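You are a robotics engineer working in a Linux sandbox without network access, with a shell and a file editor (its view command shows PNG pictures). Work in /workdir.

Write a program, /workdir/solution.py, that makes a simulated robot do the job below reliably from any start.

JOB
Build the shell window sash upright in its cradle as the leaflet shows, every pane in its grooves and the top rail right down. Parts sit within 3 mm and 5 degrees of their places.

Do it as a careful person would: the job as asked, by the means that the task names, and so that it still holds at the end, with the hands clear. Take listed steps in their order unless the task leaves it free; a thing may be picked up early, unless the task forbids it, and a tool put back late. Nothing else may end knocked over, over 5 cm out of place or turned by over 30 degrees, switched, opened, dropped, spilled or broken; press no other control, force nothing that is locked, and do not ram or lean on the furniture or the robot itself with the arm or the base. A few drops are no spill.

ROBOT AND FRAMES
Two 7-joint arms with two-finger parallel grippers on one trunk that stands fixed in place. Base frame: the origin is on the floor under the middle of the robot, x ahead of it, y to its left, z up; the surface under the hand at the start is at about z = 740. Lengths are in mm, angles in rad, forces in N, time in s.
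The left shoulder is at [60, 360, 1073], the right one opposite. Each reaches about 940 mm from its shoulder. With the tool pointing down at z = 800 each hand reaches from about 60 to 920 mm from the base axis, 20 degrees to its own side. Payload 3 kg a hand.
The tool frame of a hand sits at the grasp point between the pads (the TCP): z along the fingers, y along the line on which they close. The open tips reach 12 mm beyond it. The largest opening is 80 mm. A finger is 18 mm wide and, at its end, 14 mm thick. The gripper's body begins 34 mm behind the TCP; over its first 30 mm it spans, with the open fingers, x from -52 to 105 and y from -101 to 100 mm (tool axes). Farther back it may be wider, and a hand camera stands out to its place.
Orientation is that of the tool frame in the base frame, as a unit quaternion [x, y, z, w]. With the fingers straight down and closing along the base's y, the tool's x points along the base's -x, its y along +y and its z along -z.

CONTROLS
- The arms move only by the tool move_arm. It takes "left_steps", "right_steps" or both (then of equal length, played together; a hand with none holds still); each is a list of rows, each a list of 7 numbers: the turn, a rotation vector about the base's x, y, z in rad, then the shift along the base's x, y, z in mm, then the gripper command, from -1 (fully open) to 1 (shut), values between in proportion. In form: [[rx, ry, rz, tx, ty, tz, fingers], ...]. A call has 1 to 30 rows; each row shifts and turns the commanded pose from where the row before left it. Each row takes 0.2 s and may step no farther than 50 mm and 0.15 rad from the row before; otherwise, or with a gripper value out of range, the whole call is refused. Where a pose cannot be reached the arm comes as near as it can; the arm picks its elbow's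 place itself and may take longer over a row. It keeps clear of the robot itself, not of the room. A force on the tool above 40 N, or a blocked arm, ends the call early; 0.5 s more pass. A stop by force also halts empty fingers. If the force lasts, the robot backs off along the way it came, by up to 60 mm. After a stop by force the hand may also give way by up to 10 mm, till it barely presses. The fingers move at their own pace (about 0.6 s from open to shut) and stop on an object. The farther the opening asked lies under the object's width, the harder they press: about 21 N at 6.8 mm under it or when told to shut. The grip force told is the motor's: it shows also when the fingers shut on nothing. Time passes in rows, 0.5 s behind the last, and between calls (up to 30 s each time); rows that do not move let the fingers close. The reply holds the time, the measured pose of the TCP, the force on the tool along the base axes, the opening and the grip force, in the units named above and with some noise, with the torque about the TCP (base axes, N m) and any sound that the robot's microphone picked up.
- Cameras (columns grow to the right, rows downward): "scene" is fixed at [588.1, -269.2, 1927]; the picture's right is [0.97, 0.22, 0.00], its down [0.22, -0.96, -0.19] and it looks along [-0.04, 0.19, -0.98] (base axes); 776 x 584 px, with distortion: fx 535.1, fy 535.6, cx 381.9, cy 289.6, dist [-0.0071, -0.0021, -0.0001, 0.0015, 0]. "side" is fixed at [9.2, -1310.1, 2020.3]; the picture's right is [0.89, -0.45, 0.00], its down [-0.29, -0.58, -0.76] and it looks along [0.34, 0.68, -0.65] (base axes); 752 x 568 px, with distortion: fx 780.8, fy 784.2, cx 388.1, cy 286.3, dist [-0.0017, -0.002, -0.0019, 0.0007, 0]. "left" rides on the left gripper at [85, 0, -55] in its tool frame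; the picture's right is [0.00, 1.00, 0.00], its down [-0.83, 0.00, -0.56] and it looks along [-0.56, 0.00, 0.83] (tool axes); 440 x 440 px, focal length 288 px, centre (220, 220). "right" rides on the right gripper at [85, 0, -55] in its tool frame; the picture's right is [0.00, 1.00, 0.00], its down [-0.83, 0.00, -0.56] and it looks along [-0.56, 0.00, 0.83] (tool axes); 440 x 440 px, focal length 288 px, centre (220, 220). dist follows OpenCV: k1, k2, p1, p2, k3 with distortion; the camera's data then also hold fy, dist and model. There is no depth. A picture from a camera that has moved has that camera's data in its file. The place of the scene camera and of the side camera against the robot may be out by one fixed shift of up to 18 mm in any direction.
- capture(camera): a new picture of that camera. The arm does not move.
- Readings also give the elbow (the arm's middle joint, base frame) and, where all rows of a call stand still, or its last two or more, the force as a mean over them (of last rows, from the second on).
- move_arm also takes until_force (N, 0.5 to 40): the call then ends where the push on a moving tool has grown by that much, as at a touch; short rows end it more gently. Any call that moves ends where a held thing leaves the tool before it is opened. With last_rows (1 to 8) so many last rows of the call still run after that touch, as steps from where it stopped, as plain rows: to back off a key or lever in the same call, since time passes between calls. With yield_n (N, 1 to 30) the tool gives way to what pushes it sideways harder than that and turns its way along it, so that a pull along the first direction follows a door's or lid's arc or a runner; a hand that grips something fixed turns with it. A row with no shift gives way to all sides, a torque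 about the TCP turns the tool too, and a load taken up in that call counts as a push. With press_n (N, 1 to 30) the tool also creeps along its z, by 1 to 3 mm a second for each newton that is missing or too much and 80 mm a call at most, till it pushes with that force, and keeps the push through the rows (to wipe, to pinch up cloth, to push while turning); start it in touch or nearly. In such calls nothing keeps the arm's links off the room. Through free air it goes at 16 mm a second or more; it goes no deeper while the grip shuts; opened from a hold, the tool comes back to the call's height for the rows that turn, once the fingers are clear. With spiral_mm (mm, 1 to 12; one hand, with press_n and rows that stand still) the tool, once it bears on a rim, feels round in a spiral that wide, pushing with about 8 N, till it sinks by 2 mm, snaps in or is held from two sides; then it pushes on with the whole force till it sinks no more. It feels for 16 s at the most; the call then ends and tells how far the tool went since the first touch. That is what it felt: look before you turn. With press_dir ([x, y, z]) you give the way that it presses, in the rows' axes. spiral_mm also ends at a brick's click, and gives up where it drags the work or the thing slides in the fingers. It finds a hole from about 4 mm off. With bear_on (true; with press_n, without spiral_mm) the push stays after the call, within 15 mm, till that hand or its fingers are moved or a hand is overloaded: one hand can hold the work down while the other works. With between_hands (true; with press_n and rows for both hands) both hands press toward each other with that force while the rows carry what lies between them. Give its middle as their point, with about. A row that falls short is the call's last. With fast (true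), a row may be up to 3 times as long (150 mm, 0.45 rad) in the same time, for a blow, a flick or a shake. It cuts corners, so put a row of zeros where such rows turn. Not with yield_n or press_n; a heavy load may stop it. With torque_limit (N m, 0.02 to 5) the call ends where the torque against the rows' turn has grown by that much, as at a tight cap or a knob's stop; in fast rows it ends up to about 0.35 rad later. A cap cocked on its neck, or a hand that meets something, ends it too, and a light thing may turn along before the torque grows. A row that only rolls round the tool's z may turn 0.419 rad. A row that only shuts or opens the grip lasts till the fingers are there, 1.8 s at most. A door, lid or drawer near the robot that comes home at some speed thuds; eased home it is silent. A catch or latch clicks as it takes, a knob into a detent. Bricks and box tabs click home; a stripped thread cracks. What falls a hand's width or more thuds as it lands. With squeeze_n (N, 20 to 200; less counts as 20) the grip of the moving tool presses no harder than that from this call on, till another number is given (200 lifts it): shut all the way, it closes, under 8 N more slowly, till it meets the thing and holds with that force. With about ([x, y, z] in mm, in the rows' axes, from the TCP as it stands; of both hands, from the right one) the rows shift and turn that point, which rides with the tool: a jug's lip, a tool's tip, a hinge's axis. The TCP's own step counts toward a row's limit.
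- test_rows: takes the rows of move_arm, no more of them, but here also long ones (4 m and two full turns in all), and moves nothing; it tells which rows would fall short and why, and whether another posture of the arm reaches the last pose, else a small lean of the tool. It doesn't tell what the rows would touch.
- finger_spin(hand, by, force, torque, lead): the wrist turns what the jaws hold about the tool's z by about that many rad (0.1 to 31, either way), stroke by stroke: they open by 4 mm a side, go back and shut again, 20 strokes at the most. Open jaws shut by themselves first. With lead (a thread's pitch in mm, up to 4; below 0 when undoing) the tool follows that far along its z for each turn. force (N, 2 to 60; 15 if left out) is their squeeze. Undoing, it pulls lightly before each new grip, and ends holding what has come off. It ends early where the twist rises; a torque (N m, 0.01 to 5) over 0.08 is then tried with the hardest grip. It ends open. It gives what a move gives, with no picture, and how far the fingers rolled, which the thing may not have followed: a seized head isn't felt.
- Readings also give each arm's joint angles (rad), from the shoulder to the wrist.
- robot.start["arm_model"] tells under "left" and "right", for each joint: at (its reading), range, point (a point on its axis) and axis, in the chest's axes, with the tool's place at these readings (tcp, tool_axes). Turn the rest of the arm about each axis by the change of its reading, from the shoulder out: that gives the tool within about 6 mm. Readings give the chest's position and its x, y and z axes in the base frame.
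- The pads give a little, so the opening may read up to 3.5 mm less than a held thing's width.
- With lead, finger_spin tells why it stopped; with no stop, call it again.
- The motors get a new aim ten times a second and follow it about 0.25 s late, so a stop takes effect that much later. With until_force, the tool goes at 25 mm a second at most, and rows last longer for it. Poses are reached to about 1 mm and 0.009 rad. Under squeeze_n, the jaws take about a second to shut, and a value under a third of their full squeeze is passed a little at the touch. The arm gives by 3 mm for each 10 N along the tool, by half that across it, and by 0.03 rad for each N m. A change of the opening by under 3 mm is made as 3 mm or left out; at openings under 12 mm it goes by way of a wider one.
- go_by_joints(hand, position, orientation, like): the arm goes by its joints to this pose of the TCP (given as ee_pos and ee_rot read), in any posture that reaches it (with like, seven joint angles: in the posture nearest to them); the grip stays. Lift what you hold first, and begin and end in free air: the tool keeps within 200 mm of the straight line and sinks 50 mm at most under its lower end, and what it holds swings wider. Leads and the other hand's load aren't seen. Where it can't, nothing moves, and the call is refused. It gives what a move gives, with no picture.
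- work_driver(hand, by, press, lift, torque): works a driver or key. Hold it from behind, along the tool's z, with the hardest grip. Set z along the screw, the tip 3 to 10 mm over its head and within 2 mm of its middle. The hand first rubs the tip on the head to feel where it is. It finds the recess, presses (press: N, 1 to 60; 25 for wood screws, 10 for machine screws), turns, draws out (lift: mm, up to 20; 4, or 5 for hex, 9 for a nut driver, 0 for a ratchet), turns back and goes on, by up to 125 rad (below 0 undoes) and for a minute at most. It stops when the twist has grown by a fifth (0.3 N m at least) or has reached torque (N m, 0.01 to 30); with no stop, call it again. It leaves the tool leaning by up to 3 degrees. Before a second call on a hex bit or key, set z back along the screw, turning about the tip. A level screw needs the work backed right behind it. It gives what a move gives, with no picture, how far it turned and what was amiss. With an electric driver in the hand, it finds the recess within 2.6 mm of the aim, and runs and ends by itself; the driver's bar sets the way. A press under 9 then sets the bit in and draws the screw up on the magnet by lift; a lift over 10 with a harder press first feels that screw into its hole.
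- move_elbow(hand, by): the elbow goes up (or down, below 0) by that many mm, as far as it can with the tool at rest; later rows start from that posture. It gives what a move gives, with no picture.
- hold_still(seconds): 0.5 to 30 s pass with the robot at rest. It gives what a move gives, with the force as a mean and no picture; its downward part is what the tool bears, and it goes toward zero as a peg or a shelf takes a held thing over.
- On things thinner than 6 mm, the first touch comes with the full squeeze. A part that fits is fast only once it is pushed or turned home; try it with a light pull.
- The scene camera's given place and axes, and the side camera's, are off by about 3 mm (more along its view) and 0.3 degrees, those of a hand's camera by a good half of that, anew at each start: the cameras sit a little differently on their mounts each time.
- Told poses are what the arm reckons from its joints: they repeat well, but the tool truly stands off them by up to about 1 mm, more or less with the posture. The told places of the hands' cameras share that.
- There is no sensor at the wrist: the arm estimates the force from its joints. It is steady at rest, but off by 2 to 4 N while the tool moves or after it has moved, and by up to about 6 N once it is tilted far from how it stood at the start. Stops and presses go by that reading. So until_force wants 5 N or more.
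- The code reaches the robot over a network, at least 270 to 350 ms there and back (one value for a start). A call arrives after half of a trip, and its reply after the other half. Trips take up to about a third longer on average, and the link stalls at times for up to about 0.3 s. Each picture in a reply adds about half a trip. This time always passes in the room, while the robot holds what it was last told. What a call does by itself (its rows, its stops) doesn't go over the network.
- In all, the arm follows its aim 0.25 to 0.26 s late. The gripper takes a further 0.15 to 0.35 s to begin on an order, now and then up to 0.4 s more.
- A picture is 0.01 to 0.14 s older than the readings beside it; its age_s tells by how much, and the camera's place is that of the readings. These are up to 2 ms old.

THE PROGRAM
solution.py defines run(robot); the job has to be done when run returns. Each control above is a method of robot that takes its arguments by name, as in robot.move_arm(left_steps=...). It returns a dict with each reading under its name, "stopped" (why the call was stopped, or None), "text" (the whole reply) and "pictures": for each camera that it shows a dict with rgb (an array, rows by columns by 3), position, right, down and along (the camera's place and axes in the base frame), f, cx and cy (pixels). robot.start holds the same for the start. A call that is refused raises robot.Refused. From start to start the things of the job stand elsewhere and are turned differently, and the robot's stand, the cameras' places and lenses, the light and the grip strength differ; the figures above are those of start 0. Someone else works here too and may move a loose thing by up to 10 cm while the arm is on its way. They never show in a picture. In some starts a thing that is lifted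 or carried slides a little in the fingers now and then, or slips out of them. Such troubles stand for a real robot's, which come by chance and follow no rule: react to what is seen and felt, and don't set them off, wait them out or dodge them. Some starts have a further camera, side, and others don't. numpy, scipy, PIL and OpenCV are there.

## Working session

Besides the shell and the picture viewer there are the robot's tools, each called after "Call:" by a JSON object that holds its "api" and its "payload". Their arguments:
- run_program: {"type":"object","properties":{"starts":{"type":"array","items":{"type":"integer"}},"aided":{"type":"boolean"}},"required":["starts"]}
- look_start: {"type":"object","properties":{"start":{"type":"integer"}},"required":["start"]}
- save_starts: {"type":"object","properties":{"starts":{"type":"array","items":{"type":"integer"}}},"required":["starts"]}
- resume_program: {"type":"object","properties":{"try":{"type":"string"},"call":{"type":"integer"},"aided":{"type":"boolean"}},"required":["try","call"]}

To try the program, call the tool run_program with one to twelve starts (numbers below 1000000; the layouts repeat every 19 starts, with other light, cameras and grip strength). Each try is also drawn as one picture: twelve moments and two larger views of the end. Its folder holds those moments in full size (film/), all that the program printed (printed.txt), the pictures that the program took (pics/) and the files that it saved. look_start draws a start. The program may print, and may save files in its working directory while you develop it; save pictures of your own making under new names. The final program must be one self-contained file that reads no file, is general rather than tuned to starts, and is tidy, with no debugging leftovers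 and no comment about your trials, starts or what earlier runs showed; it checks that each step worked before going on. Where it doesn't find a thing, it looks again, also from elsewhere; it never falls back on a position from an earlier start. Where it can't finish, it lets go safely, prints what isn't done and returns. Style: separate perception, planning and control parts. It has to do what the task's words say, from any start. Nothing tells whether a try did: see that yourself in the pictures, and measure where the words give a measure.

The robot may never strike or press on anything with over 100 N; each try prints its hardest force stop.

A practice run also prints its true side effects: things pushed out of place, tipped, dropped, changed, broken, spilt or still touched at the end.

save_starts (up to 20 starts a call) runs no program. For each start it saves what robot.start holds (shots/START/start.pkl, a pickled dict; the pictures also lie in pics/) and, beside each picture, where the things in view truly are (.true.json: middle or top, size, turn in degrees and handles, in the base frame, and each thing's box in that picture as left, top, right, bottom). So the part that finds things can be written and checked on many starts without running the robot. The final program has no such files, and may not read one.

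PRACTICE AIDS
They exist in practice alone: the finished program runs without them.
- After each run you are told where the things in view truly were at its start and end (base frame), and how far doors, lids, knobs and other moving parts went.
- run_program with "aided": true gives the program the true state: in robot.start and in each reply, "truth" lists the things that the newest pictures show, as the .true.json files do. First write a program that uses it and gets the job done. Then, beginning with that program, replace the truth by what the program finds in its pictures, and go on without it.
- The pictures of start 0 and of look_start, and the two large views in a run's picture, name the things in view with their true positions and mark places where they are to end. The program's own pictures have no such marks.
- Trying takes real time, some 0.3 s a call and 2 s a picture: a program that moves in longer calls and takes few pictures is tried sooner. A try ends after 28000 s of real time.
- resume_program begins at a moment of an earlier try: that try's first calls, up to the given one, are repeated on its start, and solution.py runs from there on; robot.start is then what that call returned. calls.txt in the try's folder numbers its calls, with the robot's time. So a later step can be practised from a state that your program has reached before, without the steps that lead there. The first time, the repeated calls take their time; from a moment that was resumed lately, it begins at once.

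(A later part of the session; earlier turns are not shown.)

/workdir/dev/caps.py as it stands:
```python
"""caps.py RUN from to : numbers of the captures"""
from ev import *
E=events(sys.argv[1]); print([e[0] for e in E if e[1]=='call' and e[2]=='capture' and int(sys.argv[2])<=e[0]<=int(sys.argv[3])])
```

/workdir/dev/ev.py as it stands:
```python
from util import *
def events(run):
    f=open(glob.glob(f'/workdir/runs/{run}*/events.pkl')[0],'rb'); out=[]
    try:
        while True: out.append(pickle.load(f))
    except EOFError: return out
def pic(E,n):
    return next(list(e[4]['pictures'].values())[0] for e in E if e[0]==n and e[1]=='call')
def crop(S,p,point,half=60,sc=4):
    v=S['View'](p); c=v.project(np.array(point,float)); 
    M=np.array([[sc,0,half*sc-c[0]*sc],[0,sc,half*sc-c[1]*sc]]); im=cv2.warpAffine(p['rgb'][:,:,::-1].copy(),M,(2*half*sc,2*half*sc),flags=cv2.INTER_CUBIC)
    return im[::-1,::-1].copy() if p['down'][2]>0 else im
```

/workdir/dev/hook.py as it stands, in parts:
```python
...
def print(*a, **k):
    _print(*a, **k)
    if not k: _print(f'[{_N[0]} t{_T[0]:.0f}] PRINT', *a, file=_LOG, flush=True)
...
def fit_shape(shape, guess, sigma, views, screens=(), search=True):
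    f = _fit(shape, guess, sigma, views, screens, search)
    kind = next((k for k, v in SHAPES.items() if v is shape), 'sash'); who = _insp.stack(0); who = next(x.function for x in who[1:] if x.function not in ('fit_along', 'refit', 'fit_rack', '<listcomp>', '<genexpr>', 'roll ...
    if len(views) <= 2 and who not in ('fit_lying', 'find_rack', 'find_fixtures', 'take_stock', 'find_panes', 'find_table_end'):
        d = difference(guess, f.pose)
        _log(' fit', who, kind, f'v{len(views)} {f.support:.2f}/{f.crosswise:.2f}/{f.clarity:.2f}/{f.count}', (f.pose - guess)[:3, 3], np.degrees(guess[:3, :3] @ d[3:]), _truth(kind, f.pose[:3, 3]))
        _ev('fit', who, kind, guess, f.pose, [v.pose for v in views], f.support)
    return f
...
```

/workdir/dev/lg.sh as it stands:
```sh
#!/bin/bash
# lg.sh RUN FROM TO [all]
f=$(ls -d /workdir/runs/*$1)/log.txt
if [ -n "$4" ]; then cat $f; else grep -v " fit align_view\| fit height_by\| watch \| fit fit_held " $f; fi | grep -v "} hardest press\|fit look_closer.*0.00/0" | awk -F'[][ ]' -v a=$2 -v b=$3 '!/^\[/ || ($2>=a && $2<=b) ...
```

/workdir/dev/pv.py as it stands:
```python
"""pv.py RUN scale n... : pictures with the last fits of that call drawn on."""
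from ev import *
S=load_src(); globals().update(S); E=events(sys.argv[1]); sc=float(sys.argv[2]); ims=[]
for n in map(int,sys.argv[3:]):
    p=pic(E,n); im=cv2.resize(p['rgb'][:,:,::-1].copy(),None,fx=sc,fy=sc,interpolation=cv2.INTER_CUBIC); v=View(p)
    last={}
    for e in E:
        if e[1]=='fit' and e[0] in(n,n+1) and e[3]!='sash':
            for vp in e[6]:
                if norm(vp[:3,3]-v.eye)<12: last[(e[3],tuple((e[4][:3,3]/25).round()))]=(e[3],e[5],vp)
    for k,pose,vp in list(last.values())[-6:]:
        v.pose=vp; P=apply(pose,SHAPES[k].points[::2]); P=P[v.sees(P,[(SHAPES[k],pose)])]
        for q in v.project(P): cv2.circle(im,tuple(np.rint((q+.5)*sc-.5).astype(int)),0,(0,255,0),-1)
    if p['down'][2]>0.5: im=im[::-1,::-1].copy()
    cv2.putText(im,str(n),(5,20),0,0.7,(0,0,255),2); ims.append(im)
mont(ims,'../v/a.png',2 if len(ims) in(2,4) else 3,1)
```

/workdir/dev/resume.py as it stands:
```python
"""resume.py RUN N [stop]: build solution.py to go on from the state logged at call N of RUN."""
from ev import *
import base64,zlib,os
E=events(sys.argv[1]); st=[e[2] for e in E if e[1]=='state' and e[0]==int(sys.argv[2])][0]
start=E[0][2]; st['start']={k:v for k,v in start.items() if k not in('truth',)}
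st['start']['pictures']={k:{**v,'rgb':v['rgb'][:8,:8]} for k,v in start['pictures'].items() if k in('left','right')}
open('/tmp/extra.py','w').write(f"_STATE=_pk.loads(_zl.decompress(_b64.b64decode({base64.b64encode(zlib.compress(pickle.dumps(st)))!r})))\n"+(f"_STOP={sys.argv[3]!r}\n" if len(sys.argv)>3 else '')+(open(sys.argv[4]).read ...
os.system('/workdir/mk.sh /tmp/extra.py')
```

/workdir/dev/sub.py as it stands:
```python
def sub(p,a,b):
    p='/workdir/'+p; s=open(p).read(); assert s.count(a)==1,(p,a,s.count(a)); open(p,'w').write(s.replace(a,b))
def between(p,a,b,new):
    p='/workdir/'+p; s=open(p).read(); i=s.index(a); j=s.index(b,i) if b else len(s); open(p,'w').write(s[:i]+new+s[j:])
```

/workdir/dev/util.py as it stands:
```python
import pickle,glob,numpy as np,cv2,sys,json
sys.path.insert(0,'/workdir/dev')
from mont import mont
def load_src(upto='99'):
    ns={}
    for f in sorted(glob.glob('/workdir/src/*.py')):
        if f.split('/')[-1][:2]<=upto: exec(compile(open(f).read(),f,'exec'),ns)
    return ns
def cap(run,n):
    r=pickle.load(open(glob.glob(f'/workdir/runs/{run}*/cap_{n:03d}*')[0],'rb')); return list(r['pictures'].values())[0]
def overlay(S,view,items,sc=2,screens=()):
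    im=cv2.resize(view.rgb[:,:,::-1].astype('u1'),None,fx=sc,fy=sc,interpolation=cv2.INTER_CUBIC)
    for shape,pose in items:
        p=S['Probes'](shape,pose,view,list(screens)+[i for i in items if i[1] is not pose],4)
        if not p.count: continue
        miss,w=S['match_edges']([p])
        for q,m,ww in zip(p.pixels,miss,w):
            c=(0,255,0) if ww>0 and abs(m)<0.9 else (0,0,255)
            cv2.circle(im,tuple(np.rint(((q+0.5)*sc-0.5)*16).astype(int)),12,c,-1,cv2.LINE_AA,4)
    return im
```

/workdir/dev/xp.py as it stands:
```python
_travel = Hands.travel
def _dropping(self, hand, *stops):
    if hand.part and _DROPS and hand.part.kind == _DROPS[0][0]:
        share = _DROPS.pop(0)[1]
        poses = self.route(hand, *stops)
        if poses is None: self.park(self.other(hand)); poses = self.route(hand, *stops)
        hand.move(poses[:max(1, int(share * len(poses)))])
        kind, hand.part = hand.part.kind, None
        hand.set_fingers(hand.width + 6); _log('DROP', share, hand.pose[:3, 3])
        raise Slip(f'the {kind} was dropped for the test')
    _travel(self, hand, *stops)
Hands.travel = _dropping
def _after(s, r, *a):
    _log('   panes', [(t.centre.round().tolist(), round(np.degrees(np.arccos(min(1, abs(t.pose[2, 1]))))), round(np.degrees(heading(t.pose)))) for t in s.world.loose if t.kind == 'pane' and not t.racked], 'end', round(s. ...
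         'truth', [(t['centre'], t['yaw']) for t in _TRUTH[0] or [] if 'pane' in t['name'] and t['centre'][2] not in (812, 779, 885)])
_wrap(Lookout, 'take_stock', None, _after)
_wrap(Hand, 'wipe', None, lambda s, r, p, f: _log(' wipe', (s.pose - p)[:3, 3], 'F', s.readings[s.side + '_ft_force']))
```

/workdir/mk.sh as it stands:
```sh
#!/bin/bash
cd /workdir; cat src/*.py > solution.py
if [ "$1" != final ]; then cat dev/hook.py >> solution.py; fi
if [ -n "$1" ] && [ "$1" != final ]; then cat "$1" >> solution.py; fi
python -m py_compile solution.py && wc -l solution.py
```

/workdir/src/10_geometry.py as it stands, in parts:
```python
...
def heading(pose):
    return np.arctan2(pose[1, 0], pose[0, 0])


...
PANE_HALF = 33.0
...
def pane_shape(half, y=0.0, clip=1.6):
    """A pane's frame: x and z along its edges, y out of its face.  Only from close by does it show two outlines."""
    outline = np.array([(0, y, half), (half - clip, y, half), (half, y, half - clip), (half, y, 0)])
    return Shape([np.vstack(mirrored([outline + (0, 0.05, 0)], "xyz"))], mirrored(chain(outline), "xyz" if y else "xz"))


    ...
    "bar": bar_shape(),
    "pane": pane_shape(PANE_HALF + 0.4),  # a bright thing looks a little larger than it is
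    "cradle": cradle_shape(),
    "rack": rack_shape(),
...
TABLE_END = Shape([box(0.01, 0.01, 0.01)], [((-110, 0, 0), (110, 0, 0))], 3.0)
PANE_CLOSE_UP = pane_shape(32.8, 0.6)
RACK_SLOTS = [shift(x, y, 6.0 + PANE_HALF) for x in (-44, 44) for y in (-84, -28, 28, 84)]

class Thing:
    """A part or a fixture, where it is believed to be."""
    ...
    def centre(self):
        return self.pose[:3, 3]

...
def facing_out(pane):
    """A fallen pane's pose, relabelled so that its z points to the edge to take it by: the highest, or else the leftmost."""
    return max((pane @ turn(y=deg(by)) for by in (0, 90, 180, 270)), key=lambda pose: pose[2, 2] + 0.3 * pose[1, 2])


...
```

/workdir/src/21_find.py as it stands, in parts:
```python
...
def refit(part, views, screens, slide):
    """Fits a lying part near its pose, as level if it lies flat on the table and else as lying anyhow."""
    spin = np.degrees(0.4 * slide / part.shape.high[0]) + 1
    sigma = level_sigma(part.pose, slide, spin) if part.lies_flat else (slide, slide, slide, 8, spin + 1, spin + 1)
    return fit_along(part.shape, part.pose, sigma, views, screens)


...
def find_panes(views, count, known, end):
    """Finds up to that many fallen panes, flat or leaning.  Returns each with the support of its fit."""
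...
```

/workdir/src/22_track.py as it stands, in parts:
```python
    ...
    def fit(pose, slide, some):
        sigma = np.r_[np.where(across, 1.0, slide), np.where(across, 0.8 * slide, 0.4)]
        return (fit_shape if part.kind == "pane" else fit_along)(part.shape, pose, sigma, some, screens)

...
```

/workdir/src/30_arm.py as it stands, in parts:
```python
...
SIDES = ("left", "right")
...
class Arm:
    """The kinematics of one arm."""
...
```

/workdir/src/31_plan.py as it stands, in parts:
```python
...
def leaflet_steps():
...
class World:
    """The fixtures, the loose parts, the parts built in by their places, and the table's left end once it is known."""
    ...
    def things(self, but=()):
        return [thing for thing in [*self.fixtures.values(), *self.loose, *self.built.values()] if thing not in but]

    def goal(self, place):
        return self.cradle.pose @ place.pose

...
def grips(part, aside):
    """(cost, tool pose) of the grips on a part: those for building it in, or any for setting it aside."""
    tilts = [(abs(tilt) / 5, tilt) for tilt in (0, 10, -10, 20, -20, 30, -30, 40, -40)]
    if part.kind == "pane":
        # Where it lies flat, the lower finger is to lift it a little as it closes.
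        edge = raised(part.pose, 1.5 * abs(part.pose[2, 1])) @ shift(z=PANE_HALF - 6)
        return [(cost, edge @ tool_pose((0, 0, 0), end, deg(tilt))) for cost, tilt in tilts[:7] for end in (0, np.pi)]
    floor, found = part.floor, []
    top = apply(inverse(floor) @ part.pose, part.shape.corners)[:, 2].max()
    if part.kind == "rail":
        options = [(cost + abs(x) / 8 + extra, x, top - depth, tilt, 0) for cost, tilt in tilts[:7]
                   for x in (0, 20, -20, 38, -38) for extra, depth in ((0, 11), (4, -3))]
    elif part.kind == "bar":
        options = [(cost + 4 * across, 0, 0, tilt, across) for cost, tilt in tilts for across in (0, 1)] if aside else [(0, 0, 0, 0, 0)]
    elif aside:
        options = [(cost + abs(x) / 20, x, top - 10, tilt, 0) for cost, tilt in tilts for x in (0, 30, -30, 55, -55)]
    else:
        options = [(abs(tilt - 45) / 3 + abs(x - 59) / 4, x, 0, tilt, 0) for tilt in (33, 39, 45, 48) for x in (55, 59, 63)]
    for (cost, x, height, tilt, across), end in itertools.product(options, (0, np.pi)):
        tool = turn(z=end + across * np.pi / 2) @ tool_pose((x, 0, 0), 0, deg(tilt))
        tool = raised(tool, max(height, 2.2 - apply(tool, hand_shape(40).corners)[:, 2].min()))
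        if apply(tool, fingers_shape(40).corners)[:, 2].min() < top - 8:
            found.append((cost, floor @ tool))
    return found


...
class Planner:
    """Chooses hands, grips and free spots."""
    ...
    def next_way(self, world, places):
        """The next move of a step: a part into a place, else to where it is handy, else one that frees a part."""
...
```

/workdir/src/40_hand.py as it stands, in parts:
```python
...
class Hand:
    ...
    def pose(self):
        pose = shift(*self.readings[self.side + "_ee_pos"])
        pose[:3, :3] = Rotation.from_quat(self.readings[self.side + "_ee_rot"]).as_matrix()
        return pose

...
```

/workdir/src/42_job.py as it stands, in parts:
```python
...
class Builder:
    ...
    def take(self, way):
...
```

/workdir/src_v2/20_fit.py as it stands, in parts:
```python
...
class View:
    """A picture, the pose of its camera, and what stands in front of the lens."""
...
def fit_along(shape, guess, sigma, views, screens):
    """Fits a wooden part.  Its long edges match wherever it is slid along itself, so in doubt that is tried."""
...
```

View /workdir/v/a.png

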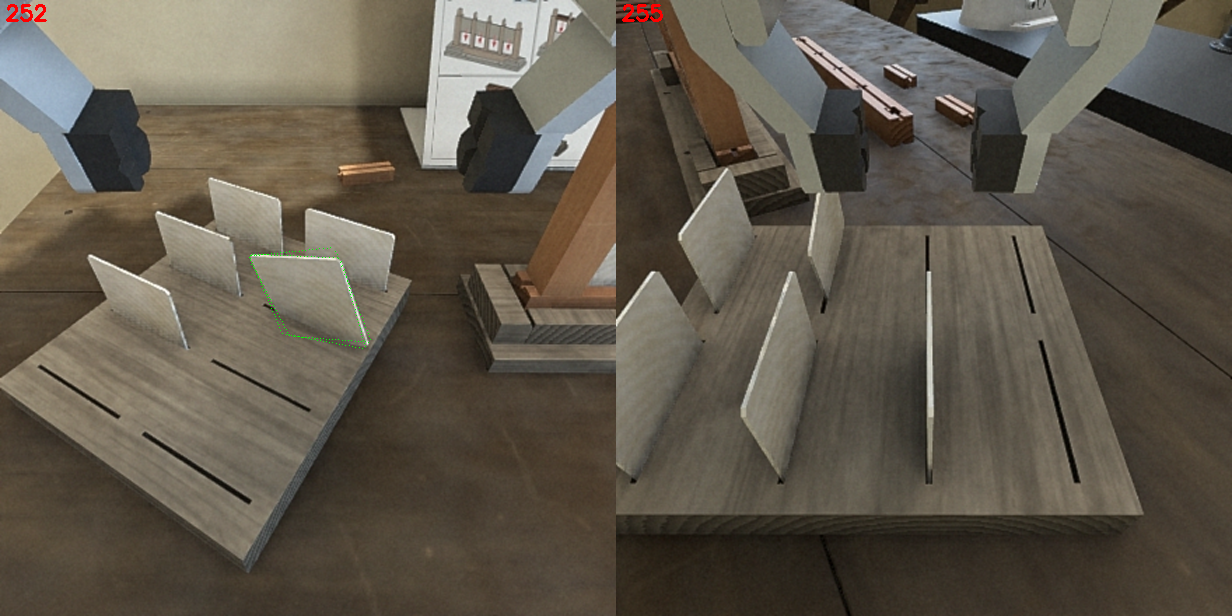

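```bash
cd /workdir/dev; cat > p8.py <<'E'
from ev import *
import time
S=load_src('31'); globals().update(S)
np.set_printoptions(precision=0,suppress=True,linewidth=200)
r,n=sys.argv[1],int(sys.argv[2])
E=events(r); start=E[0][2]; st=[e[2] for e in E if e[1]=='state' and e[0]==n][0]
pl=Planner({s:Arm(start,s) for s in SIDES}); steps=leaflet_steps(); P={p.name:p for s in steps for p in s}
w=World({k:Thing(k,p) for k,p in st['fixtures'].items()},[Thing(*x) for x in st['loose']],end=st['end'])
for n in st['built']: w.built[P[n]]=Thing(P[n].kind,w.goal(P[n]))
print('rack',w.rack.centre,np.degrees(heading(w.rack.pose)),'cradle',w.cradle.centre)
for i in range(14):
    empty=[p for p in steps[5] if p not in w.built]; t0=time.time()
    if not empty: break
    way=pl.next_way(w,empty)
    if way is None: print('STUCK',[(t.centre,t.racked) for t in w.loose if t.kind=='pane']); break
    if way.place: print('build',way.part.centre,way.side,f'{way.cost:.0f}'); w.loose.remove(way.part); w.built[way.place]=Thing('pane',w.goal(way.place))
    else: print('drag',way.part.centre,way.side,f'tilt {np.degrees(np.arccos(-way.take[2,2])):.0f}',way.goal[:3,3],f'{time.time()-t0:.0f}s'); way.part.pose=facing_out(way.goal)
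E
OMP_NUM_THREADS=1 python p8.py 017_start1 411; OMP_NUM_THREADS=1 python p8.py 017_start3 387
```

```text
rack [580. 415. 740.] -76.96523570231673 cradle [633.  51. 740.]
build [672. 391. 779.] left 0
build [563. 366. 779.] left 4
drag [542. 338. 780.] left tilt 0 [463. 441. 740.] 5s
drag [463. 441. 740.] left tilt 12 [343. 561. 740.] 2s
drag [343. 561. 740.] left tilt 0 [400. 657. 740.] 2s
build [400. 657. 740.] left 10
rack [585. 387. 740.] -84.82782796130614 cradle [583.  50. 740.]
build [665. 438. 779.] left 0
build [673. 350. 779.] left 0
drag [438. 417. 740.] left tilt 0 [413. 590. 740.] 2s
drag [413. 590. 740.] left tilt 0 [400. 657. 740.] 2s
build [400. 657. 740.] left 10
```

```bash
cd /workdir/dev; (cat xp.py; echo "_DROPS = []") > /tmp/t4.py; python resume.py 017_start1 411 zzz /tmp/t4.py
```

```text
2339 solution.py
```

Call:
{"api": "resume_program", "payload": {"try": "017_start1", "call": 411, "aided": true}}

```text
start 1: the program ran to its end; ended at 1551 s after 135 calls; force stops 0; side effects: none; picture: runs/022_start1/film.png
truly, at the start (base frame, mm): sash rail middle [516.0, -6.0, 754.0], turned -87.0 degrees; sash rail middle [744.0, -5.0, 754.0], turned -101.0 degrees; sash stile middle [415.0, -254.0, 753.0], turned 73.0 degrees; sash mullion middle [838.0, -102.0, 748.0], turned 94.0 degrees; sash mullion middle [724.0, -292.0, 748.0], turned -89.0 degrees; sash mullion middle [783.0, -360.0, 748.0], turned -78.0 degrees; sash stile middle [651.0, -313.0, 753.0], turned -91.0 degrees; shell pane middle [490.0, 442.0, 779.0], turned -77.0 degrees; shell pane middle [509.0, 356.0, 779.0], turned -77.0 degrees; shell pane middle [544.0, 454.0, 779.0], turned -77.0 degrees; shell pane middle [564.0, 368.0, 779.0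], turned -77.0 degrees; shell pane middle [599.0, 467.0, 779.0], turned -77.0 degrees; shell pane middle [619.0, 381.0, 779.0], turned -77.0 degrees; shell pane middle [654.0, 479.0, 779.0], turned -77.0 degrees; shell pane middle [673.0, 393.0, 779.0], turned -77.0 degrees; short bar middle [844.0, 329.0, 747.0], turned 7.0 degrees
truly, at the end (base frame, mm): sash rail middle [633.0, 50.0, 769.0], turned -90.0 degrees; sash rail middle [388.0, 85.0, 754.0], turned -90.0 degrees; sash stile middle [633.0, 207.0, 849.0], turned 89.0 degrees; sash mullion middle [633.0, -26.0, 849.0], turned -149.0 degrees; sash mullion middle [633.0, 127.0, 850.0], turned 90.0 degrees; sash mullion middle [633.0, 51.0, 850.0], turned -90.0 degrees; sash stile middle [633.0, -106.0, 849.0], turned -86.0 degrees; shell pane middle [633.0, 165.0, 812.0], turned -91.0 degrees; shell pane middle [413.0, 577.0, 741.0], turned -75.0 degrees; shell pane middle [633.0, 89.0, 812.0], turned -90.0 degrees; shell pane middle [632.0, 13.0, 885.0], turned -90.0 degrees; shell pane middle [633.0, 13.0, 812.0], turned -90.0 degrees; shell pane middle [632.0, -64.0, 812.0], turned -90.0 degrees; shell pane middle [632.0, 165.0, 885.0], turned -90.0 degrees; shell pane middle [633.0, 89.0, 885.0], turned -90.0 degrees; short bar middle [633.0, 13.0, 849.0], turned 90.0 degrees
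a pane was not where it had been
a pane was not where it had been
Giving up: no part can be brought to the place of the upper pane 4
Not done: upper pane 4, top rail
```

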